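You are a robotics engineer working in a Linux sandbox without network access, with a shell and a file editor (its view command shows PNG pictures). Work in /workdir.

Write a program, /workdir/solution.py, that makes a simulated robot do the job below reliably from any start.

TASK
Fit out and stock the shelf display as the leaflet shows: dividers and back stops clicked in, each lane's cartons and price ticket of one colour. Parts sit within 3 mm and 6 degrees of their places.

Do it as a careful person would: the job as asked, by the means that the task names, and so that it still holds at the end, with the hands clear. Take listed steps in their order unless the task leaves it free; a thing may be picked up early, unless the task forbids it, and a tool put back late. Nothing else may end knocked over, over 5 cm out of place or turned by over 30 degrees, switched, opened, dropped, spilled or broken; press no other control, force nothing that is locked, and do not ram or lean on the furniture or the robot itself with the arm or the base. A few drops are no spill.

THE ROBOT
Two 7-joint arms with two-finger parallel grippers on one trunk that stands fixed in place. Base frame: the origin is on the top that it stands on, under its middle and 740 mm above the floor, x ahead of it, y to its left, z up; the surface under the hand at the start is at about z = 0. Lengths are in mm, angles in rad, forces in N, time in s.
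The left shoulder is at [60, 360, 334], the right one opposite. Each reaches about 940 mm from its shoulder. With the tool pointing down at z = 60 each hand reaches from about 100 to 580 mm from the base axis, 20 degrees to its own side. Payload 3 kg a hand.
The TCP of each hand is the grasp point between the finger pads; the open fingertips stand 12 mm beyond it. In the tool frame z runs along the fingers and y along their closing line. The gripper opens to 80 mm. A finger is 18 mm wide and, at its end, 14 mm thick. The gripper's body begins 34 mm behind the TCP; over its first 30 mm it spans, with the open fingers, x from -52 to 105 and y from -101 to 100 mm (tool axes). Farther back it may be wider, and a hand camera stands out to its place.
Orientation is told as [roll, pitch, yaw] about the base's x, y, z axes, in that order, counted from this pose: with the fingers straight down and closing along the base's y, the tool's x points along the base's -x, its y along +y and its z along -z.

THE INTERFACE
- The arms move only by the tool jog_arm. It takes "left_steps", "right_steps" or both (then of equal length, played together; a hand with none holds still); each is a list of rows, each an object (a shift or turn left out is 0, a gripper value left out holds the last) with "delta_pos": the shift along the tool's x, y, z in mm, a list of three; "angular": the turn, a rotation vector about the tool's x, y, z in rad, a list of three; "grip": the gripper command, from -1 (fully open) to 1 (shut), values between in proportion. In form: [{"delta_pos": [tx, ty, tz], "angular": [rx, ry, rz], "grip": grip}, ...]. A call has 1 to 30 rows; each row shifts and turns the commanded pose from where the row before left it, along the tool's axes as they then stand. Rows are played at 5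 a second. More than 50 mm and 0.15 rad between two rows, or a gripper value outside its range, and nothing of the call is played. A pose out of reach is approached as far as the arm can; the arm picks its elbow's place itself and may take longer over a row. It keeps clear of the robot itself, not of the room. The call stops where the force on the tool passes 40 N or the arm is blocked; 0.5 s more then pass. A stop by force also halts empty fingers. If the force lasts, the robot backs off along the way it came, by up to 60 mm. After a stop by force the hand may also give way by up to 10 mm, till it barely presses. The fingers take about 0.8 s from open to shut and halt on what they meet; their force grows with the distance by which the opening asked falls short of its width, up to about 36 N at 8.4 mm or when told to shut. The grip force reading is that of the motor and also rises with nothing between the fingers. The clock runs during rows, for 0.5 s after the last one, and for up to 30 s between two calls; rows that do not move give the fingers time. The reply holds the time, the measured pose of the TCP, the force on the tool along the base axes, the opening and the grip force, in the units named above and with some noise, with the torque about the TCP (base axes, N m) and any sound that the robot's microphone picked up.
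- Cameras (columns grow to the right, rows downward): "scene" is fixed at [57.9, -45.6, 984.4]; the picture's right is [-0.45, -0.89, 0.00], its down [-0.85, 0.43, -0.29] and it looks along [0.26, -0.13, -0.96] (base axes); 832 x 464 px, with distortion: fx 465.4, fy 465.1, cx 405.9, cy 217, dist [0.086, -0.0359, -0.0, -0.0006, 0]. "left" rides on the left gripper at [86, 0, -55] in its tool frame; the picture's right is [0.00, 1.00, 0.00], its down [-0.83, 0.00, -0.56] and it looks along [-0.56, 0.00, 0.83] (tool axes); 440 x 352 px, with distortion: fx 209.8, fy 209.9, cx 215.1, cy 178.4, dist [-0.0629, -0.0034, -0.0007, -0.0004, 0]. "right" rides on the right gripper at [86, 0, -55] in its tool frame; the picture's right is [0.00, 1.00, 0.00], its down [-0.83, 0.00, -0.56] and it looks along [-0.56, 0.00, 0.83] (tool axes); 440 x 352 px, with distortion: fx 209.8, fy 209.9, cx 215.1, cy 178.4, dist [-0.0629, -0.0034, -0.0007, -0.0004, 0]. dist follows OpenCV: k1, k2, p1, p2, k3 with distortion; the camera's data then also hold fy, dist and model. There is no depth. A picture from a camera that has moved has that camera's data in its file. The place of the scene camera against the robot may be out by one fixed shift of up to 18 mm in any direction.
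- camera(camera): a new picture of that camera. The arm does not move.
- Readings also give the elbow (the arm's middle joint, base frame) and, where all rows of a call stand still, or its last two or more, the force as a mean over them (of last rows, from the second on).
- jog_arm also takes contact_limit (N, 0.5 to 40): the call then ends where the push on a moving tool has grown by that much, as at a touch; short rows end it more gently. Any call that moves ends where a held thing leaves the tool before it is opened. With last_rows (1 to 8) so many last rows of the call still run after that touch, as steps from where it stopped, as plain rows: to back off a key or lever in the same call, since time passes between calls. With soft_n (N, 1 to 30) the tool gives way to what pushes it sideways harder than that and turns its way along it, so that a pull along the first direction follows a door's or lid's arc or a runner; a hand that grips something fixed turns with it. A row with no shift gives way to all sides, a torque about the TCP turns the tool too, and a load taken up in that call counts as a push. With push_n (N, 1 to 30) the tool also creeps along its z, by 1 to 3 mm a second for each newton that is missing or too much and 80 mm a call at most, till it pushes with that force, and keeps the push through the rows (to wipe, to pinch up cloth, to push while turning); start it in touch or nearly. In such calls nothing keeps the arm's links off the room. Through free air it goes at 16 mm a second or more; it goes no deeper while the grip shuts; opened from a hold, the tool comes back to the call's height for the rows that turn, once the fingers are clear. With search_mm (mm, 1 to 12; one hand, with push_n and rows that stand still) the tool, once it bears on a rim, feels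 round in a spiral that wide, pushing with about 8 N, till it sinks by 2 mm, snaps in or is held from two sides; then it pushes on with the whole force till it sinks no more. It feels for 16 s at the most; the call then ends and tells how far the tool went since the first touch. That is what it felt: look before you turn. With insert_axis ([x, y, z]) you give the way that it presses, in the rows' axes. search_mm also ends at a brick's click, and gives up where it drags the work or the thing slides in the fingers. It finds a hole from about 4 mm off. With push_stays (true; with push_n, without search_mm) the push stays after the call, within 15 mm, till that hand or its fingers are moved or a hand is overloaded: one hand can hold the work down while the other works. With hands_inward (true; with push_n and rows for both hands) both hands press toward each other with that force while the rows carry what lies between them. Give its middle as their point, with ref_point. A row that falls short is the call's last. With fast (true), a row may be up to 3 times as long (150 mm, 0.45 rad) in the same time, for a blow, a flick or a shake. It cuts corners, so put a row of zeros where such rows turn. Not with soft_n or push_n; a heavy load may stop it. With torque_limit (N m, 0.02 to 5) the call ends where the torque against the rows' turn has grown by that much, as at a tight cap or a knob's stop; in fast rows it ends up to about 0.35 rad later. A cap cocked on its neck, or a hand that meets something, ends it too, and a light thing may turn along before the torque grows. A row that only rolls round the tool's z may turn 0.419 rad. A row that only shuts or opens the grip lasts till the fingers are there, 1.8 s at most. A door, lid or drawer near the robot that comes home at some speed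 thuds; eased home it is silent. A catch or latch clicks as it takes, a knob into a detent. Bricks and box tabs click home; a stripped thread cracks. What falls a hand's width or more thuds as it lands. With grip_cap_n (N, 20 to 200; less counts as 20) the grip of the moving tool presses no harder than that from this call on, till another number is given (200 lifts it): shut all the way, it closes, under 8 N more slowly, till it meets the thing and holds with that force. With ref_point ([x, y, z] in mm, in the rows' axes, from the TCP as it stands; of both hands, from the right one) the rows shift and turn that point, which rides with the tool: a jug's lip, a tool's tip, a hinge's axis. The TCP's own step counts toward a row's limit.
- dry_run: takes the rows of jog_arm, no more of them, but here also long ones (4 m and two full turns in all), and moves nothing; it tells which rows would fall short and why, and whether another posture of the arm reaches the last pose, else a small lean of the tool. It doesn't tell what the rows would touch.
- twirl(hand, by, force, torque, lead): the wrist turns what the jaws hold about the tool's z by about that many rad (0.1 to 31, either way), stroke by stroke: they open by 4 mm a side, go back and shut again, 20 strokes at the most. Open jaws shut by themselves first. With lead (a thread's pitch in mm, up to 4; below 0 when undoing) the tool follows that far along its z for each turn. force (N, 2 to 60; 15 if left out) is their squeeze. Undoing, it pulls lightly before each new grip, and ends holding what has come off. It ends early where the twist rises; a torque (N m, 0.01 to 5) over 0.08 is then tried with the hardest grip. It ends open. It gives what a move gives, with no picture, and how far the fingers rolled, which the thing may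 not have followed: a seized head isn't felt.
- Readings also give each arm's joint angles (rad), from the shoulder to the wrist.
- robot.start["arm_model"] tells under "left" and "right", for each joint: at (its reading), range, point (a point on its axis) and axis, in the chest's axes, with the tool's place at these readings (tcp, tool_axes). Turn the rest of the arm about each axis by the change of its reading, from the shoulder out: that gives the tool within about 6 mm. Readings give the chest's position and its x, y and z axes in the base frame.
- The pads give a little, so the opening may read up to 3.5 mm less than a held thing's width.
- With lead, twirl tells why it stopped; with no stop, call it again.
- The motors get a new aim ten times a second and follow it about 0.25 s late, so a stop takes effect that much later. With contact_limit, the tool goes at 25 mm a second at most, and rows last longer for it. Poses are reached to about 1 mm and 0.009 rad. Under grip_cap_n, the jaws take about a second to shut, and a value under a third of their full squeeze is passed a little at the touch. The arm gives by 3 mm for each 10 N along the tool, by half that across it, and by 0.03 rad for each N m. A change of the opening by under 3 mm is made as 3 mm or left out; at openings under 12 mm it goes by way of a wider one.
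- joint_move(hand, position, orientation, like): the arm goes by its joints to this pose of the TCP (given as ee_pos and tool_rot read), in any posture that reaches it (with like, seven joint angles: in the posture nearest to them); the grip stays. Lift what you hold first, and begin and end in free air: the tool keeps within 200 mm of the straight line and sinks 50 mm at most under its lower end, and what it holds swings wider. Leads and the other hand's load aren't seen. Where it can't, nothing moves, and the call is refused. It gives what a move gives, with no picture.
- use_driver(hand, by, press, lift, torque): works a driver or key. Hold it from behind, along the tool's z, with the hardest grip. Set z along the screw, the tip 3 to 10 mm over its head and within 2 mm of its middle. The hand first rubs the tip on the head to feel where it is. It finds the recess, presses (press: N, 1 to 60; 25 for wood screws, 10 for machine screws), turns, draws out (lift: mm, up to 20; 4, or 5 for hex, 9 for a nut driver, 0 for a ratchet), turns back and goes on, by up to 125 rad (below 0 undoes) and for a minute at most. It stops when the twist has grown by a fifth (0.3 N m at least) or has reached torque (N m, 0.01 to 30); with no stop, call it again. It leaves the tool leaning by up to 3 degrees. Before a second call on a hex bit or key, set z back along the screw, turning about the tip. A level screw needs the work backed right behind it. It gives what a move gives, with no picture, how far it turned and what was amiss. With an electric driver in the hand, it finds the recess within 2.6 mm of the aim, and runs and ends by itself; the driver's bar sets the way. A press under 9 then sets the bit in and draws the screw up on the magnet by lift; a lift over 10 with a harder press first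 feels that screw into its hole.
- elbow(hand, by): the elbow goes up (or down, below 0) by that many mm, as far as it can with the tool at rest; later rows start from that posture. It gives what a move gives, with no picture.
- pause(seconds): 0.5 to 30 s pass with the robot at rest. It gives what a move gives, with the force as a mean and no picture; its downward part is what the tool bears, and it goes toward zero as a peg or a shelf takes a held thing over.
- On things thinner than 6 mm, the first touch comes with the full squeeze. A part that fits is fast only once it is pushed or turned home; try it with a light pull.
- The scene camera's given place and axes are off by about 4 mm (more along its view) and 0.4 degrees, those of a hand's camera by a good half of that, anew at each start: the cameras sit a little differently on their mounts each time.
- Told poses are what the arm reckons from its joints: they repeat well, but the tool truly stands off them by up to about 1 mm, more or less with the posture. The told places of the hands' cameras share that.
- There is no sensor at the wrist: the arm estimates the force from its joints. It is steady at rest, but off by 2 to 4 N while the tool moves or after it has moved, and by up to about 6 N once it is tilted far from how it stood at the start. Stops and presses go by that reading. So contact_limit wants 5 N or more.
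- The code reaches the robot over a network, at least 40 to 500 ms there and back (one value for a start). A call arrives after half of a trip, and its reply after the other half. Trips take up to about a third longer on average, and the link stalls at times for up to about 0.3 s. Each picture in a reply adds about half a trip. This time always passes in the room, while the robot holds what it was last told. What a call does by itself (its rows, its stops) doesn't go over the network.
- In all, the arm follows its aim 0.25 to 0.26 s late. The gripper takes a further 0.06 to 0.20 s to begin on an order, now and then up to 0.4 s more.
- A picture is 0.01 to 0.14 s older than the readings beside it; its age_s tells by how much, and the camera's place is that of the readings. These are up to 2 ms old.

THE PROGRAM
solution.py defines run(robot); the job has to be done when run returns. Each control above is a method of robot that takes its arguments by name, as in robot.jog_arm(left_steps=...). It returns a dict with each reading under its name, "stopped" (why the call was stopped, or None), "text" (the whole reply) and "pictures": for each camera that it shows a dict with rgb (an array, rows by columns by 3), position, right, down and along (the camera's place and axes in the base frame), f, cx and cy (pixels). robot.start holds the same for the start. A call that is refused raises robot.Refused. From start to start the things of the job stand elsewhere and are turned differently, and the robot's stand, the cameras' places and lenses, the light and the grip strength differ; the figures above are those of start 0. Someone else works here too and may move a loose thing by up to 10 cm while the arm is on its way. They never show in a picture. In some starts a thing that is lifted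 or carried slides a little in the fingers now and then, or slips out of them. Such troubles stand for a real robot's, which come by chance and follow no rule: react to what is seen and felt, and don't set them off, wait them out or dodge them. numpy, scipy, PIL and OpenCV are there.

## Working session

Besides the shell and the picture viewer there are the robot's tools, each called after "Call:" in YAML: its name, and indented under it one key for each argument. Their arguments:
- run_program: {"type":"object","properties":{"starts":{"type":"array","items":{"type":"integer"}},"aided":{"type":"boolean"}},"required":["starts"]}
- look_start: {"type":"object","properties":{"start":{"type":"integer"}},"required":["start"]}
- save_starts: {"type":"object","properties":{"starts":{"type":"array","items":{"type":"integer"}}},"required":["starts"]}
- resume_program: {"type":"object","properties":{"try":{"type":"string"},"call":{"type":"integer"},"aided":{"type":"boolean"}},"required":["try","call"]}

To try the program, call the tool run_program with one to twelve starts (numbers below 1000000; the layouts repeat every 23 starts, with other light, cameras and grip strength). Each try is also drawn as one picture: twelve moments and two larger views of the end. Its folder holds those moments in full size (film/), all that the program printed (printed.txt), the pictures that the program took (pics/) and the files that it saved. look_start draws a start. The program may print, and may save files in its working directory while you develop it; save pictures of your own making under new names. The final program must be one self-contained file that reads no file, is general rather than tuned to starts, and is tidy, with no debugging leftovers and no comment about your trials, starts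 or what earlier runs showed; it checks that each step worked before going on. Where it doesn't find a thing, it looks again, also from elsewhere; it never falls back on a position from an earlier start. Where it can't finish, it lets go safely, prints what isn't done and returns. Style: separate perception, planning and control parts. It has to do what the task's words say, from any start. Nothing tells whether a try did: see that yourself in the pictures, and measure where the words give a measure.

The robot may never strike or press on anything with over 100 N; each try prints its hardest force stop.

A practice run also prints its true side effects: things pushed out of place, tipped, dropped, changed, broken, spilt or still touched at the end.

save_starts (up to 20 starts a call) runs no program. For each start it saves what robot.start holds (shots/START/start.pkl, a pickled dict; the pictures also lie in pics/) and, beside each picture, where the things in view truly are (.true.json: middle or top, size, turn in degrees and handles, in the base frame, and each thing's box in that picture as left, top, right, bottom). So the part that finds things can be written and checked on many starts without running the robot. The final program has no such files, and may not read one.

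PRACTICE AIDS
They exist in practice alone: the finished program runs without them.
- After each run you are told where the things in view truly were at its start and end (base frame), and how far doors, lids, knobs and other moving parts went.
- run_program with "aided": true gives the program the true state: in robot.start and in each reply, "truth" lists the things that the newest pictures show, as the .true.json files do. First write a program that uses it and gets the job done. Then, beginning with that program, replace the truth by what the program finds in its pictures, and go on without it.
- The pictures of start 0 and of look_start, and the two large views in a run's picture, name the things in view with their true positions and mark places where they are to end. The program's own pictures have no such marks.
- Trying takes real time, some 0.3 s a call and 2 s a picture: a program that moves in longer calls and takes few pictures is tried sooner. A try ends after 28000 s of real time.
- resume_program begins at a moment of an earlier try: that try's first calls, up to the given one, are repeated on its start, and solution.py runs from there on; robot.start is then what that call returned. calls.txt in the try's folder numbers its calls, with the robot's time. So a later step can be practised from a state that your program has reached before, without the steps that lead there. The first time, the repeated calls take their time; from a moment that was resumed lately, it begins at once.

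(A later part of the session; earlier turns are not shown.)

```bash
cd /workdir; W=150 dev/tx.sh 38 29 596 625 | grep -v " take\| leave" | head -14; grep -n "def is_gripping" -A8 src/i_arms.py; grep -n "def check_hold" -A14 src/i_arms.py; grep -n "span" src/*.py | grep -v spanning | cut -c1-170
```

```text
 599 1330.0 locate5 blue carton [77.3 -533.9] [0.3 -0.7 0 0 0 0.7] m0.70 n111 t1.0 v1 | true [0 0.4 0.] dyaw 0 tilt 0/0
 599 1330.0 locate5 blue carton [77.3 -533.9] [0.3 -0.7 0 0 0 0.7] m0.70 n111 t1.0 v1 | true [0 0.4 0.] dyaw 0 tilt 0/0
 601 1337.8 locate3 blue carton [78 -534.4] [0.4 0.3 0 0 0 0.5] m0.80 n66 t1.0 v1 | true [-0.1 -0.1 0.] dyaw -0 tilt 0/0
 601 1337.8 locate3 blue carton [78 -534.4] [0.3 0.1 0 0 0 0.4] m0.73 n177 t1.0 v2 | true [-0.1 0.1 0.] dyaw -0 tilt 0/0
 607 1347.9 shut 58.5 17.9 [0.8 1.3 1.5] 
 615 1362.8 held [0.1 0 0.5 -0.2 -0.1 0.1] [0.72, 0.74, 0.34, 0.17] | true [0.1 -0.6 0.] dyaw -0 tilt 0/0
 618 1372.4 held [-0.1 0 0 -0.1 0 0.1] [0.75, 0.75, 0.3, 0.09] | true [0.6 -0.2 0.1] dyaw -0 tilt 0/0
 620 1375.3 ins [0.2 0.5 1.7] [0.6 1.7 -1.6] 
 621 1377.0 ins [-0.3 -0.7 -0.] [0.3 0.5 0.1] row 3 (right hand): touch 
 623 1378.3 review blue carton [160 -2.] [-0.1 -0.3 0 0 0 0.6] m0.80 n59 t1.0 v1 | true [0.7 -0.1 0.] dyaw 0 tilt 0/0
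 625 1384.8 CARRY blue carton [160 -2 0 124.2 0.] -> [264.6 -74 7 -89.7 0.] seat cost 5.1
28:    def is_gripping(self, hand, grasp):
29-        return max(grasp.width - 4.0, 1.0) < self.rig.opening(hand) < grasp.span + 2.5
30-
31-    def take_hold(self, hold):
32-        self.hold, self.felt_at = hold, self.rig.tool(hold.hand) @ hold.pose
33-
34-    def check_hold(self):
35-        """Notes where the held part has got to, or that it has slipped out."""
36-        hold = self.hold
34:    def check_hold(self):
35-        """Notes where the held part has got to, or that it has slipped out."""
36-        hold = self.hold
37-        if hold and not self.is_gripping(hold.hand, hold.grasp):
38-            self.drop_hold("slipped out of the fingers")
39-        if hold:
40-            self.take_hold(hold)
41-
42-    def drop_hold(self, why):
43-        """The held part counts as lost, halfway along its way since it was last felt."""
44-        hold, self.hold = self.hold, None
45-        hold.part.pose = between(self.felt_at, self.rig.tool(hold.hand) @ hold.pose, 0.5)
46-        self.place.lose(hold.part)
47-        raise Setback(f"the {hold.part.name} {why}", hold.part.middle())
48-
src/a_geometry.py:139:        spans = np.array(spans, float).reshape(-1, 3, 2)
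src/a_geometry.py:140:        return Boxes(spans.mean(2), np.abs(spans[:, :, 1] - spans[:, :, 0]) / 2)
src/b_robot.py:47:# A finger's lengths from its tip on: half its width, its near and far side from the pad's face, and its span along z.
src/b_robot.py:56:                            for half, near, far, span in FINGER])
src/d_models.py:22:    lines, spans = [], [(-113, 113, -98, 98, 0, PLATE)]
src/d_models.py:31:        spans.append(np.column_stack([a - corners[0] * along + mouth * outward,
src/g_grasps.py:19:    """The tool's pose in a part's frame, the part's width there, and its `span` if it stands askew between the pads.
src/g_grasps.py:24:    span: float
src/g_grasps.py:44:            span = 2 * np.abs(kind.boxes.at(inverse(tool)).corners()[..., 1]).max() if skew else width
src/g_grasps.py:45:            found.append(Grasp(tool, width, span, cost + abs(lean) + 25 / held, firm))
src/g_grasps.py:214:        return (grasp.firm or not self.seat) and self.finger_room(grasp)[0] >= grasp.span + 2 * self.play * taking
src/g_grasps.py:223:                opening = min(grasp.span + 2 * play, FULL_OPENING)
src/i_arms.py:29:        return max(grasp.width - 4.0, 1.0) < self.rig.opening(hand) < grasp.span + 2.5
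src/k_handler.py:83:        upper, lower = cut_at_hover(tools, hand_boxes(hold.grasp.span) + hold.boxes(), self.place.things(), 6.5)
src/k_handler.py:110:        self.rig.set_fingers(hold.hand, hold.grasp.span + 2 * TAKING_PLAY)
src/k_handler.py:210:            self.rig.set_fingers(hold.hand, hold.grasp.span + 2 * TAKING_PLAY)
```

```bash
cd /workdir; cat > /tmp/e1.py <<'E'
exec(open('dev/sub.py').read())
sub('g_grasps.py','''    """Grasps that turn a standing block square between the pads; beyond 20 degrees it jams unless they reach deeper."""
    found = []
    for axis, width, skews in ((X, 50, (10, 20)), (Y, 34, (10, 20, 24, 26, 27, 28, 29, 30))):
        for skew, lean in itertools.product(both_ways(*skews), both_ways(25, 45, 50, 55)):
            needed = 0.8 * max(abs(skew) - 20, 0)
''','''    """Grasps of a standing block's opposite corners, which may turn it square; the pads have to reach past both."""
    found = []
    for axis, width, skews in ((X, 50, (10, 20, 28, 31, 34)), (Y, 34, (10, 20, 24, 26, 27, 28, 29, 30))):
        for skew, lean in itertools.product(both_ways(*skews), both_ways(25, 45, 50, 55)):
            needed = (0.3 if axis is X else 0.8) * max(abs(skew) - 20, 0)
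''',
'''        """A fair choice of the rough grasps for which the hand has room here."""
        found = [grasp for grasp in rough_grasps(self.part.kind, self.where, self.snug, self.play) if self.fits(grasp, True)]
        return [found[k] for k in np.random.default_rng(0).permutation(len(found))[:most]]
''','''        """A fair choice of the rough grasps that a hand can get to here."""
        found = np.random.default_rng(0).permutation(rough_grasps(self.part.kind, self.where, self.snug, self.play))
        return list(itertools.islice((grasp for grasp in found
                                      if any(self.least_cost(hand, grasp, True) < np.inf for hand in HANDS)), most))
''')
E
python3 /tmp/e1.py; cat > dev/simall.py <<'E'
exec(open('dev/load.py').read())
seed=int(sys.argv[1])
for n in map(int,sys.argv[2:]):
    W=layout(n); t=time.time(); out=[]; rng=np.random.default_rng(seed*100+n); drags_=0
    def nz(T,s,a): return moved(T,np.array([*rng.normal(0,s,2),0,0,0,rng.normal(0,a)]))
    for b in list(W.boards): W.move(b,nz(W.boards[b],.7,.004))
    for p in W.parts:
        if p.is_loose(): p.pose=nz(p.pose,.7,.015)
    W.right+=rng.normal(0,3); W.ahead+=rng.normal(0,3)
    for step in STEPS:
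        may=True
        for _ in range(25):
            seats=W.open_seats(step)
            if not seats: break
            e=early_drag(W) if may and drags_<6 else None
            c=e or next_carry(W,seats) or freeing_drag(W,seats) or rescue(W,seats)
            drags_+=bool(e); may=bool(e)
            if not c: out.append('NONE:'+step[0].kind.name); break
            g=c.take.grasp
            if c.slide: W.move(c.source.board,c.slide[-1]); out.append('drag-'+c.source.board.name)
            else:
                if not c.target.seat or c.cost>12: out.append('%s%s%.0f'%(c.source.part.kind.name[:3],'*' if g.span!=g.width else '',c.cost))
                W.note(c.source.part,c.target.where,c.target.seat); c.source.part.moves+=1
    print(n,round(time.time()-t),' '.join(out),flush=True)
E
(python3 dev/simall.py 1 $(seq 0 2 22) > /tmp/a.txt 2>&1 & python3 dev/simall.py 1 $(seq 1 2 22) > /tmp/b.txt 2>&1; wait); sort -n /tmp/a.txt /tmp/b.txt
```

```text
Still running in the background as job /tmp/bash_jobs.1000/cbe06176ef91 (pid 27633).
```

```bash
cd /workdir; W=170 dev/tx.sh 43 55 940 1400 "review\|held\| base\| rack\| tray\|locate\| ins \|shut" | sed -E 's/; the commanded.*//' | head -70
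```

```text
 966 1996.9 SETBACK the right arm is too cramped to get down with the orange ticket
 968 2001.3 jog [274.6 -311.7 87.4] [-1.7 1.1 -0.5] row 1 (right hand): the arm was blocked (arm near the robot's body)
 968 2001.3 RELEAVE [191.3 -676.7 8 -76.5 0.] right c1.5 w48 o62.0 tip[-0 -1 16.] lean8 n2 h140 q[-1.2 -0.4 -0.1 2.9 0.2 0.7 1.5]
 968 2001.3 SETBACK the right arm finds no free way
 968 2001.3 RELEAVE [191.3 -676.7 8 -76.5 0.] right c1.5 w48 o62.0 tip[-0 -1 16.] lean8 n2 h140 q[-1.2 -0.4 -0.1 2.9 0.2 0.7 1.5]
 968 2001.3 PRINT refused 968 joint_move it found no way there; nothing moved [-1 0.2 1 3 2.2 -0.5 0.7]
 969 2006.4 PRINT refused 969 joint_move it found no way there; nothing moved [-1 0.2 1 3 2.2 -0.5 0.7]
 970 2007.8 PRINT refused 970 joint_move it found no way there; nothing moved [-1 0.2 1 3 2.2 -0.5 0.7]
 971 2009.5 PRINT refused 971 joint_move it found no way there; nothing moved [-1.1 -0.2 0.8 2.9 1.2 -0.1 1.1]
 988 2038.7 CARRY orange ticket [191.3 -676.7 8 -76.5 0.] -> [274.7 -312 7 -85 0.] seat cost 29.4
 take right c1.5 w48 o62.0 tip[0 0 16.] lean8 n2 h140 q[-1.1 -0.4 -0.1 2.9 0.2 0.7 1.5]
 leave right c27.1 w48 o50.4 tip[0 0 16.] lean8 n3 h140 q[0.4 -0.4 0 2.9 2.7 -0.2 0.8]
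1012 2087.6 SETBACK the right arm is too cramped to get down with the orange ticket
1014 2094.4 RELEAVE [191.3 -676.7 8 -76.5 0.] right c1.5 w48 o62.0 tip[-0 -0 16.] lean8 n2 h140 q[-1.2 -0.4 -0 2.9 0.2 0.7 1.5]
1030 2124.0 CARRY orange ticket [191.3 -676.7 8 -76.5 0.] -> [274.4 -312.2 7 -84.9 0.] seat cost 49.4
 take right c1.5 w48 o62.0 tip[0 0 16.] lean8 n2 h140 q[-1.1 -0.4 -0.1 2.9 0.2 0.7 1.5]
 leave right c47.1 w48 o50.4 tip[0 0 16.] lean8 n3 h140 q[0.4 -0.4 0 2.9 2.7 -0.3 0.8]
1055 2175.1 SETBACK the right arm is too cramped to get down with the orange ticket
1057 2178.7 jog [273.2 -311.3 83.] [-1.3 1.9 2.6] row 2 (right hand): the arm was blocked (arm near the robot's body)
1057 2178.7 RELEAVE [191.3 -676.7 8 -76.5 0.] right c1.5 w48 o62.0 tip[-0 -1 15.] lean8 n2 h140 q[-1.1 -0.4 -0.1 2.9 0.1 0.7 1.6]
1057 2178.7 SETBACK the right arm finds no free way
1057 2178.7 RELEAVE [191.3 -676.7 8 -76.5 0.] right c1.5 w48 o62.0 tip[-0 -1 15.] lean8 n2 h140 q[-1.1 -0.4 -0.1 2.9 0.1 0.7 1.6]
1057 2178.7 PRINT refused 1057 joint_move it found no way there; nothing moved [-0.5 -0.2 1 2.9 2.6 -0.3 1.1]
1076 2213.3 CARRY orange ticket [191.3 -676.7 8 -76.5 0.] -> [274.7 -312.2 7 -84.9 0.] seat cost 69.4
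 take right c1.5 w48 o62.0 tip[0 0 16.] lean8 n2 h140 q[-1.1 -0.4 -0.1 2.9 0.2 0.7 1.5]
 leave right c67.1 w48 o50.4 tip[0 0 16.] lean8 n3 h140 q[0.4 -0.4 0 2.9 2.7 -0.2 0.8]
1100 2264.7 SETBACK the right arm is too cramped to get down with the orange ticket
1102 2269.6 RELEAVE [191.3 -676.7 8 -76.5 0.] right c1.5 w48 o62.0 tip[-0 -1 16.] lean9 n2 h140 q[-1.1 -0.4 -0.2 2.9 0.1 0.7 1.6]
1106 2276.4 SETBACK the orange ticket needs another way down
1106 2276.4 RELEAVE [191.3 -676.7 8 -76.5 0.] right c1.4 w48 o62.0 tip[-0 0 18.] lean12 n2 h140 q[-1.2 -0.4 0 2.9 0.3 0.7 1.4]
1121 2301.2 CARRY orange ticket [191.3 -676.7 8 -76.5 0.] -> [274.5 -312 7 -84.9 0.] seat cost 89.4
 take right c1.5 w48 o62.0 tip[0 0 16.] lean8 n2 h140 q[-1.1 -0.4 -0.1 2.9 0.2 0.7 1.5]
 leave right c87.1 w48 o50.4 tip[0 0 16.] lean8 n3 h140 q[0.4 -0.4 0 2.9 2.7 -0.2 0.8]
1145 2354.4 SETBACK the right arm is too cramped to get down with the orange ticket
1147 2359.2 RELEAVE [191.3 -676.7 8 -76.5 0.] right c1.5 w48 o62.0 tip[-0 -0 15.] lean8 n2 h140 q[-1.2 -0.4 -0 2.9 0.2 0.7 1.5]
1163 2388.4 CARRY orange ticket [191.3 -676.7 8 -76.5 0.] -> [274.7 -312 7 -85 0.] seat cost 109.4
 take right c1.5 w48 o62.0 tip[0 0 16.] lean8 n2 h140 q[-1.1 -0.4 -0.1 2.9 0.2 0.7 1.5]
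 leave right c107.1 w48 o50.4 tip[0 0 16.] lean8 n3 h140 q[0.4 -0.4 0 2.9 2.7 -0.2 0.8]
1187 2442.3 SETBACK the right arm is too cramped to get down with the orange ticket
1189 2449.5 RELEAVE [191.3 -676.7 8 -76.5 0.] right c1.5 w48 o62.0 tip[-0 -1 16.] lean8 n2 h140 q[-1.2 -0.4 -0.1 2.9 0.2 0.7 1.5]
1189 2449.5 PRINT refused 1189 joint_move it found no way there; nothing moved [-0 -0.4 -0 2.9 1.7 0 1.3]
1206 2478.6 CARRY orange ticket [191.3 -676.7 8 -76.5 0.] -> [274.5 -312.1 7 -84.9 0.] seat cost 129.4
 take right c1.5 w48 o62.0 tip[0 0 16.] lean8 n2 h140 q[-1.1 -0.4 -0.1 2.9 0.2 0.7 1.5]
 leave right c127.1 w48 o50.4 tip[0 0 16.] lean8 n3 h140 q[0.4 -0.4 0 2.9 2.7 -0.2 0.8]
1230 2528.5 SETBACK the right arm is too cramped to get down with the orange ticket
1232 2533.5 RELEAVE [191.3 -676.7 8 -76.5 0.] right c1.5 w48 o62.0 tip[-0 -0 16.] lean9 n2 h140 q[-1.2 -0.4 -0 2.9 0.2 0.7 1.5]
1248 2562.0 CARRY orange ticket [191.3 -676.7 8 -76.5 0.] -> [274.5 -312 7 -85 0.] seat cost 149.4
 take right c1.5 w48 o62.0 tip[0 0 16.] lean8 n2 h140 q[-1.1 -0.4 -0.1 2.9 0.2 0.7 1.5]
 leave right c147.1 w48 o50.4 tip[0 0 16.] lean8 n3 h140 q[0.4 -0.4 0 2.9 2.7 -0.3 0.8]
1272 2614.4 SETBACK the right arm is too cramped to get down with the orange ticket
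1274 2619.7 RELEAVE [191.3 -676.7 8 -76.5 0.] right c1.5 w48 o62.0 tip[-0 -1 16.] lean8 n2 h140 q[-1.2 -0.4 -0 2.9 0.2 0.7 1.5]
1290 2649.1 CARRY orange ticket [191.3 -676.7 8 -76.5 0.] -> [274.8 -312 7 -85 0.] seat cost 169.4
 take right c1.5 w48 o62.0 tip[0 0 16.] lean8 n2 h140 q[-1.1 -0.4 -0.1 2.9 0.2 0.7 1.5]
 leave right c167.1 w48 o50.4 tip[0 0 16.] lean8 n3 h140 q[0.4 -0.4 0 2.9 2.7 -0.2 0.8]
1324 2717.8 LOOK AGAIN [362 -304 0.] []
1333 2735.9 UPDATE 3 [362 -304 0.]
1333 2735.9 CARRY header [392.5 -43 8 -90.1 0.] -> [449.2 -295.2 7 -85.1 0.] seat cost 1.1
 take left c0.5 w4 o18.0 tip[0 0 106.] lean0 n2 h140 q[1.1 -0 -0.2 2.2 -0 1 -0.7]
 leave left c0.5 w4 o18.0 tip[0 0 106.] lean0 n2 h140 q[0.9 0.8 0.3 1 -0.2 1.4 -0.4]
1365 2808.8 LOOK AGAIN [363 -304 0.] []
1377 2830.5 UPDATE 3 [363 -304 0.]
1377 2830.5 CHANGED green ticket [283.2 -377.8 7 93.9 0.] unseated | true [-2.2 0.8 0.] dyaw 1 tilt 0/0
1377 2830.5 CARRY green ticket [283.2 -377.8 7 93.9 0.] -> [281.1 -377.8 7 94.9 0.] seat cost 10.5
 take left c4.2 w48 o50.4 tip[0 -4 22.] lean4 n2 h140 q[0.7 1.3 1.3 1 -1.2 1.5 -1.4]
 leave left c4.4 w48 o50.4 tip[0 -4 22.] lean4 n2 h140 q[0.9 1 0.8 1.1 -0.7 1.3 -1.5]
```

```bash
cd /workdir; sort -n /tmp/a.txt /tmp/b.txt; grep -n "^STEPS" -B6 -A10 src/d_models.py; cat > /tmp/t3.py <<'E'
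exec(open('dev/load.py').read()); exec(open('dev/plan.py').read())
R=Run((43,55)); W=R.place(1030); print(W.out_of_reach)
seat=W.open_seats(STEPS[5])[0]; p=W.candidates(seat)[0]
T=seat_stations(W,p,seat)
for st in T:
    for h in HANDS:
        A=[(round(st.least_cost(h,g,False),1),round(np.degrees(np.arcsin(g.tool[1,2]))),apply(g.tool,12*Z).round().tolist(),st.access(h,g) and round(st.access(h,g).cost,1)) for g in GRASPS[TICKET] if st.least_cost(h,g,False)<999]
        print(h,len(A),sorted(A,key=lambda a:a[0])[:3])
for r in resting_stations(W,p):
    c=best_carry(W,r,T,backward=True); d=best_carry(W,Station(W,p,p.pose),[r])
    if r.cost>2 or c and c.take.hand=='left': print(P(r.where),r.cost,c and (c.take.hand,round(c.cost,1)),d and round(d.cost,1))
save([planview(W,sc=.45)],1)
E
python3 /tmp/t3.py 2>&1 | sed 's/np.float64//g'
```

```text
0 36 car12
1 42 bac12 fen10 tic11
2 48 car11 tic17
3 15 drag-base tic10
4 38 
5 44 drag-base
6 48 car*7
7 156 bac14 tic19
8 114 drag-base fen9 car13 tic18
9 81 drag-base tic17
10 51 drag-base
11 33 div11 drag-tray
12 11 car*12 tic13
13 83 tic12
14 15 drag-base tic11
15 58 car1 drag-base car9
16 13 drag-base fen10 car3
17 38 drag-base
18 18 car11 tic16
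19 75 bac12 car*7 tic17
20 64 car2 drag-base div14 car7
21 44 div11
22 12 tic13 tic15
212-
213-def lane_seats(kind, y):
214-    return [Seat(kind, pose((LANES[lane], y, PLATE)), lane if len(kind.colours) > 1 else None) for lane in (0, 2, 1)]
215-
216-
217-# The leaflet's steps. Within a step the middle lane comes last, so that the fingers have neighbours only there.
218:STEPS = [[Seat(DIVIDER, pose((x, 0, PLATE))) for x in DIVIDER_PLACES],
219-         lane_seats(STOP, STOP_ROW), lane_seats(FENCE, FENCE_ROW), *[lane_seats(CARTON, y) for y in CARTON_ROWS],
220-         lane_seats(TICKET, TICKET_ROW), [Seat(HEADER, pose((0, HEADER_ROW, PLATE)))]]
221-SEATS = [seat for step in STEPS for seat in step]
[('right', array([ 274.51, -311.45,    7.  ])), ('right', array([ 274.74, -312.04,    7.  ])), ('right', array([ 274.4 , -312.19,    7.  ])), ('right', array([ 274.7 , -312.22,    7.  ])), ('right', array([ 274.49, -312.05,    7.  ])), ('right', array([ 274.69, -312.04,    7.  ])), ('right', array([ 274.45, -312.13,    7.  ])), ('right', array([ 274.5 , -311.97,    7.  ]))]
left 22 [((1.4), 14, [0.0, -4.0, 22.0], (2.6)), ((2.4), 14, [0.0, 4.0, 17.0], (4.0)), ((2.5), 14, [0.0, 0.0, 16.0], (4.2))]
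right 16 [((164.4), 8, [0.0, 0.0, 16.0], (167.1)), ((164.4), 8, [0.0, 0.0, 22.0], (167.4)), ((164.4), 8, [0.0, -4.0, 22.0], (167.3))]
left 22 [((1.4), -14, [0.0, 4.0, 22.0], (2.6)), ((2.4), -14, [0.0, -4.0, 17.0], (4.0)), ((2.5), -14, [0.0, 0.0, 16.0], (4.2))]
right 16 [((164.4), -8, [0.0, 0.0, 16.0], (167.1)), ((164.4), -8, [0.0, 0.0, 22.0], (167.4)), ((164.4), -8, [0.0, -4.0, 17.0], (167.1))]
[ 340. -776.    0.    0.    0.] 7.0 ('right', (168.5)) 9.2
[ 340. -776.    0.   45.    0.] 7.0 ('right', (168.9)) 9.2
[ 340. -776.    0.   90.    0.] 7.0 ('right', (168.3)) 9.5
[ 340. -776.    0.  135.    0.] 7.0 ('right', (168.2)) 9.5
[ 355. -551.    0.    0.    0.] 7.0 ('right', (168.6)) 10.1
[ 355. -551.    0.   45.    0.] 7.0 ('right', (168.4)) 10.1
[ 355. -551.    0.   90.    0.] 7.0 ('right', (168.5)) 10.1
[ 355. -551.    0.  135.    0.] 7.0 ('right', (168.8)) 10.1
```

```bash
cd /workdir; cat > /tmp/t3.py <<'E'
exec(open('dev/load.py').read()); exec(open('dev/plan.py').read())
R=Run((43,55)); W=R.place(1030); W.out_of_reach=W.out_of_reach[:1]
seat=W.open_seats(STEPS[5])[0]; p=W.candidates(seat)[0]
T=seat_stations(W,p,seat); print(np.array(bench_spots(W,p,8)).round())
S=Station(W,p,p.pose)
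H=[Station(W,p,W.base@STEPS[6][0].pose@pose(x*X)@like,9.0,rim=HEADER.rim) for like in TICKET.likenesses for x in (0,)]
for r in bench_stations(W,p,np.eye(4),6,cost=7)+H:
    c=best_carry(W,r,T,15,backward=True); d=c and best_carry(W,S,[r])
    if c: print(P(r.where),r.cost,c and (c.take.hand,round(c.cost,1)),d and round(d.cost,1))
E
python3 /tmp/t3.py 2>&1 | sed 's/np.float64//g'
```

```text
[[ 340. -776.]
 [ 355. -551.]
 [ 385. -686.]
 [ 445. -776.]
 [ 445. -596.]
 [ 490. -686.]
 [ 490. -506.]
 [ 550. -776.]]
```

```bash
cd /workdir; sed -n 160,212p src/d_models.py; grep -h "CARRY .*ticket" runs/03[89]_start32/trace.txt runs/0[23]*_start9/trace.txt | sed -E 's/ +/ /g' | cut -c1-130 | tail -12
```

```text
    it can be gripped. It may be slid by `leeway` mm from where it stood."""
    name: str
    boxes: Boxes
    stands: list
    handles: list = ()
    leeway: float = 0.0

    def __post_init__(self):
        self.plate, self.height = self.boxes[:1], 2 * self.boxes.half[0, 2]


def holder_boxes(plate, clips):
    return Boxes.spanning((*plate, 0, BOARD), *[(*clip, BOARD, BOARD + CLIP_HEIGHT) for clip in clips])


def wall_pairs(name, size, spots, floor, yaw=0.0):
    kind = Kind(name, size, 0, ("dark",))
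    return [(kind, flat_pose(x, y, yaw, floor)) for x, y in spots]


BASE_EDGES, BASE_BOXES = base_model()
BASE_BULK = Boxes.spanning((-113, 113, -98, 98, 0, PLATE + 10), (-105, 105, 80, 92, 0, PLATE + 21))
BASE = Board("base", BASE_BOXES, [],
             wall_pairs("header's slot", (18, 11, 21), [(x, HEADER_ROW) for x in LANES], PLATE)
             + wall_pairs("stop's seat", (18, 43, 6), [(x, STOP_ROW - 7) for x in LANES], PLATE, QUARTER)
             + wall_pairs("front slots", (18, 34, 7), [(x, (FENCE_ROW + TICKET_ROW) / 2) for x in LANES], PLATE), 85.0)
RACK_COLUMNS, TRAY_COLUMNS = (-69, -23, 23, 69), (-75, 0, 75)
RACK = Board("rack", holder_boxes((-103, 103, -80, 166), [(x - 10, x + 10, 149, 161) for x in (-74, 74)]
                                  + [(x - 7, x + 7, y - 8, y + 8) for x in RACK_COLUMNS for y in (-52, 52)]),
             [(DIVIDER, pose((x, 0, BOARD))) for x in RACK_COLUMNS] + [(HEADER, pose((0, 155, BOARD)))])
TRAY_CLIPS = [(x, y) for y in (0, -48) for x in TRAY_COLUMNS]
TRAY = Board("tray", holder_boxes((-113, 113, -70, 93), [(x - 13, x + 13, y - 5, y + 5) for x, y in TRAY_CLIPS]),
             [(TICKET if y else FENCE, pose((x, y, BOARD))) for x, y in TRAY_CLIPS],
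             wall_pairs("tray's clip", (26, 10, CLIP_HEIGHT), TRAY_CLIPS, BOARD), 42.0)
TRAY_STOPS = [pose((x, 66, BOARD)) for x in TRAY_COLUMNS]
LEAFLET_SHEET = pose(turn=rot_x(np.pi / 3))
LEAFLET_PLAN = (61.5, 140.5, 13, 81.5)
LEAFLET_EDGES, LEAFLET_BOXES = leaflet_model()
LEAFLET_TILES = Boxes.spanning(*[(x, x + 54, y, y + 62, -6, 0) for x in range(-216, 216, 54)
                                 for y in range(-8, 300, 62)]).at(LEAFLET_SHEET)


@dataclass(eq=False)
class Seat:
    """A part's place in the base's frame; `lane` counts from the left, for parts that go by colour."""
    kind: Kind
    pose: np.ndarray
    lane: int = None

    def colour(self, lanes):
        return self.kind.colours[0] if self.lane is None else lanes[self.lane]


 679 1570.8 CARRY blue ticket [ 127. -613.9 8. -76.6 0. ] -> [ 272.2 -244.6 7. -84.8 0. ] seat cost 9.0
 734 1724.5 CARRY green ticket [ 109.9 -541. 8. -76.8 0. ] -> [ 190.8 -676.1 8. -76.8 0. ] rest cost 16.6
 773 1834.8 CARRY green ticket [ 191.7 -677.3 8. -76.6 0. ] -> [ 284.3 -376.2 7. 95.4 0. ] seat cost 6.8
 810 1919.8 CARRY orange ticket [ 145. -688.4 8. -76.6 0. ] -> [ 279.4 -311. 7. -84.6 0. ] seat cost 9.5
 757 1491.8 CARRY orange ticket [ 144. -686.9 8. -76.6 0. ] -> [ 248.8 -339.2 7. -90.3 0. ] seat cost 8.9
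 613 1234.9 CARRY blue ticket [ 126.5 -614.1 8. -76.6 0. ] -> [ 270.1 -246.4 7. -85.6 0. ] seat cost 8.9
 650 1317.9 CARRY green ticket [ 109.1 -541.1 8. -76.6 0. ] -> [ 190.5 -675.9 8. -76.6 0. ] rest cost 17.5
 687 1402.5 CARRY green ticket [ 190.8 -676.3 8. -76.7 0. ] -> [ 279.4 -378.2 7. 94.3 0. ] seat cost 7.6
 724 1475.3 CARRY orange ticket [ 144.1 -687.4 8. -76.7 0. ] -> [ 274.4 -312.9 7. -85.6 0. ] seat cost 9.4
 826 1690.4 CARRY orange ticket [ 190.8 -676.3 8. -76.7 0. ] -> [ 274.5 -312.6 7. 94.4 0. ] seat cost 11.8
```

```bash
cd /workdir; cat > /tmp/e1.py <<'E'
exec(open('dev/sub.py').read())
sub('g_routes.py','''cost=UNSTEADY_COST)
    return lying''','''cost=UNSTEADY_COST)
    on_edge += [Station(place, part, place.boards[RACK] @ flat_pose(x, 0, yaw, BOARD), UNSTEADY_COST + 2)
                for x in (-55, 55) for yaw in np.arange(4) * np.pi / 4 if kind in (FENCE, TICKET)]
    return lying''')
sub('k_handler.py','''f"the {hand} arm is too cramped to get down with the {station.part.name}"''','''f"the {hand} arm is too cramped to work on the {station.part.name} there"''')
E
python3 /tmp/e1.py; cat > /tmp/t3.py <<'E'
exec(open('dev/load.py').read()); exec(open('dev/plan.py').read())
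R=Run((43,55)); W=R.place(1030); W.out_of_reach=W.out_of_reach[:1]
seat=W.open_seats(STEPS[5])[0]; p=W.candidates(seat)[0]; t=time.time()
c=route(W,p,seat); print(P(c.target.where),c.cost,time.time()-t)
E
python3 /tmp/t3.py 2>&1; for s in 50 54 65; do echo "== $s"; dev/sb.sh 43 $s 14; done; W=170 dev/tx.sh 43 55 594 608 | head -24
```

```text
[237.1 -99.5   8.   -0.1   0. ] 19.442823045818606 9.295497417449951
== 50

171 ! back stop is not seen where it was
182 = back stop [217 -600 8 -102 0] 
516 ! blue carton did not go home
== 54

93 ! left hand was stopped on its way down
93 ! divider slipped out of the fingers
104 = divider [352 -175 7 -85 0] T [-4 65 0] -0 0/0
262 CARRY back stop [298 -617 25 -119 90] HO
305 ! back stop needs another way down
557 ! orange carton needs another way down
872 ! right arm is too cramped to get down with the orange ticket
== 65

260 CARRY back stop [337 -267 18 -26 75] HO
272 ! fingers missed the back stop
328 CARRY back stop [480 -26 17 -135 90] HO
693 ! blue carton needs another way down
 595 1201.7 review fence* [297.7 -309.] [-0.4 -4 0.4 -1.3 1.7 -0.8] m0.79 n95 t0.0 v1 | true [-0.2 -0.5 -0.4] dyaw 1 tilt 5/2
 597 1207.7 LOOK AGAIN [361 -303 0.] []
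 607 1226.3 UPDATE 3 [361 -303 0.]
 607 1226.3 base [1.5 0.9 0.7 0 0 -0.1] m0.61 n4382
 607 1226.3 rack [0.6 -0 0 0 0 0.] m0.69 n220
 607 1226.3 tray [5.1 -4.9 0.1 0 0 -0.5] m0.55 n152
 607 1226.3 review back stop* [390.6 -236.] [0.1 -0.3 0 0 0 -0.5] m0.50 n270 t1.0 v3 
 607 1226.3 review green carton [470.7 -515.1] [-0.1 -0.2 2.3 -0.6 -0.1 -0.1] m0.77 n411 t1.0 v3 | true [0.5 1 -2.3] dyaw -1 tilt 0/1
 607 1226.3 review fence* [298.7 -310.3] [0.3 -2.5 0 0 0 0.4] m0.76 n219 t0.0 v3 | true [-2.2 0.8 0.] dyaw -0 tilt 5/0
 607 1226.3 CHANGED green ticket [104.8 -547.6 8 -76.2 0.] | true [3.2 5.6 0.] dyaw 0 tilt 0/0
 607 1226.3 CHANGED blue ticket [122.4 -620.7 8 -76.2 0.] | true [3.6 5.7 0.] dyaw 0 tilt 0/0
 607 1226.3 CHANGED orange ticket [140.2 -693.6 8 -76.7 0.] | true [3.8 5.6 0.] dyaw 1 tilt 0/0
 607 1226.3 CHANGED fence [296.2 -310.8 7 -84.6 0.] unseated | true [-2.2 0.8 0.] dyaw -0 tilt 5/0
 607 1226.3 CARRY fence [296.2 -310.8 7 -84.6 0.] -> [298.7 -310.3 7 -85 0.] seat cost 5.0
 take left c1.4 w44 o49.0 tip[0 -5 30.] lean8 n2 h140 q[0.7 0.8 0.8 1.5 -0.7 1.2 -1.4]
 leave left c1.8 w44 o47.2 tip[0 -5 30.] lean8 n2 h140 q[0.8 0.7 0.6 1.5 -0.6 1.1 -1.5]
```

```bash
cd /workdir; grep -n "truth" dev/trace.py dev/hook.py | cut -c1-260; cat dev/hook.py | tail -25; cat dev/acc.py | head -20
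```

```text
dev/trace.py:13:def _truth(part,where,reach=150):
dev/trace.py:14:    T=[t for t in (_J[0].rig.robot.truth or []) if _TN.get(part.kind.name,'base') in t['name']]
dev/trace.py:44:_wrap(Watch,'locate',before=lambda s,p,*a,**k:p.pose,after=lambda s,m,r,p,v,doubt,*a,**k:(doubt!=4.0 or r.is_gone()) and p in s.place.parts and not _QUIET[0] and note(f"  locate{doubt:.0f}{'F' if k.get('free') else ''} {p.name} {_P(m)[:2]} {_D(
dev/trace.py:48:    if p in s.place.parts and (len(v)==1 or r.match<.5 or differ(p.kind,p.pose,r.pose,1.5,.04)): note(f"  review {p.name}{'*'*bool(p.seat)} {_P(p.pose)[:2]} {_D(inverse(p.pose)@r.pose)} m{r.match:.2f} n{r.seen} t{r.tint:.1f} v{len(v)}",_truth(p
dev/trace.py:52:_wrap(Watch,'locate_held',after=lambda s,m,r,p,h,v,*a:note('  held',_D(r@inverse(h)),_LAST[1:],_truth(p,v.tool@r)))
dev/trace.py:53:_wrap(Watch,'locate_offered',after=lambda s,m,r,p,w,*a:note('  offered',_D(inverse(w)@r),_LAST[0],_truth(p,r)))
dev/trace.py:54:_wrap(Watch,'update',before=lambda s,*a:{p:(p.pose,p.seat,p in s.place.lost) for p in s.place.parts+s.place.lost},after=lambda s,m,r,*a:[note('  CHANGED',p.name,_P(p.pose),'lost' if p in s.place.lost else 'unseated' if o[1] and not p.seat else 
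dev/hook.py:7:        s._r=r; s.start=r.start; s.Refused=r.Refused; s.last=r.start; s.shots=[]; s.n=0; s.log=[]; s.truth=r.start.get('truth')
dev/hook.py:12:        d=dict(r['pictures'][c]); d['rgb']=cv2.imencode('.png',d['rgb'])[1]; d.update(cam=c,truth=r.get('truth'),call=s.n,tag=TAG[0],read={k:v for k,v in s.last.items() if k not in('pictures','truth')}); s.shots.append(d)
dev/hook.py:19:            if k=='camera': s._keep(a['camera'],r); s.truth=r.get('truth')
dev/hook.py:20:            elif k!='dry_run': s.last=r; s.log.append((s.n,k,a,{k:v for k,v in r.items() if k not in('pictures','truth')}))
        s._r=r; s.start=r.start; s.Refused=r.Refused; s.last=r.start; s.shots=[]; s.n=0; s.log=[]; s.truth=r.start.get('truth')
        if not all(h in (r.start.get('pictures') or {}) for h in HANDS):
            s.start=s.last=dict(r.pause(seconds=0.5)); s.start['pictures']={h:r.camera(camera=h)['pictures'][h] for h in HANDS}; s.n=3
        for h in HANDS: s._keep(h,s.start)
    def _keep(s,c,r):
        d=dict(r['pictures'][c]); d['rgb']=cv2.imencode('.png',d['rgb'])[1]; d.update(cam=c,truth=r.get('truth'),call=s.n,tag=TAG[0],read={k:v for k,v in s.last.items() if k not in('pictures','truth')}); s.shots.append(d)
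    def __getattr__(s,k):
        f=getattr(s._r,k)
        def g(**a):
            try: r=f(**a)
            except s.Refused as e: print('refused',s.n,k,str(e)[:200],np.round(a.get('like',0),2)); raise
            s.n+=1
            if k=='camera': s._keep(a['camera'],r); s.truth=r.get('truth')
            elif k!='dry_run': s.last=r; s.log.append((s.n,k,a,{k:v for k,v in r.items() if k not in('pictures','truth')}))
            return r
        return g
TAG=['']
_run=run
def run(robot):
    rec=_Rec(robot); t0=_tm.time(); c0=_tm.process_time()
    try: _run(rec)
    except _Cap: _print('CAPPED')
    except Exception: _print(_tb.format_exc()[-700:])
    finally:
        _pk.dump(rec.shots,open('shots.pkl','wb')); _pk.dump(rec.log,open('log.pkl','wb')); _print('real %.0f cpu %.0f sim %.0f calls %d setbacks %d open %d mem %d'%(_tm.time()-t0,_tm.process_time()-c0,rec.last['t'],rec.n,len(_SB),len(_LEFT),__import__('resource').getrusage(0).ru_maxrss//1024))
exec(open('/workdir/dev/load.py').read())
import collections
def acc(run):
    S=pickle.load(open(rundir(run)+'/shots.pkl','rb')); base=None; last={}
    for x in S:
        T=x['truth'] or []
        b=[t for t in T if 'base' in t['name'] or 'shelf' in t['name']]
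        if b: base=flat_pose(*b[0]['centre'][:2],np.radians(b[0]['yaw']))
        if base is None: continue
        for t in T:
            ks=[k for k,v in TN.items() if v in t['name']]
            if ks and not 'tray' in t['name'] and not 'rack' in t['name']:
                k=KINDS[ks[0]]
                c=[(np.linalg.norm(e),SEATS.index(s),e,f) for f in (0,1) for s in SEATS if s.kind is k for e in [apply(inverse(base@[np.eye(4),HALF_TURN][f]),t['centre'])-apply(s.pose,k.middle)]]
                d,i,e,f=min(c,key=lambda c:c[0])
                if d<9 and abs(e[2])<2.5: last[i]=(e,(t['yaw']-np.degrees(yaw_of(base))+90)%180-90,t['tilt'])
    return last
if __name__=='__main__':
    A=collections.defaultdict(list)
    for r in sys.argv[1:]:
```

```bash
cd /workdir; sed -i 's/^_CAP=\[30\]/_CAP=[45]/' dev/trace.py; dev/build.sh; rm -rf /tmp/src044; cp -r src /tmp/src044
```

```text
built
```

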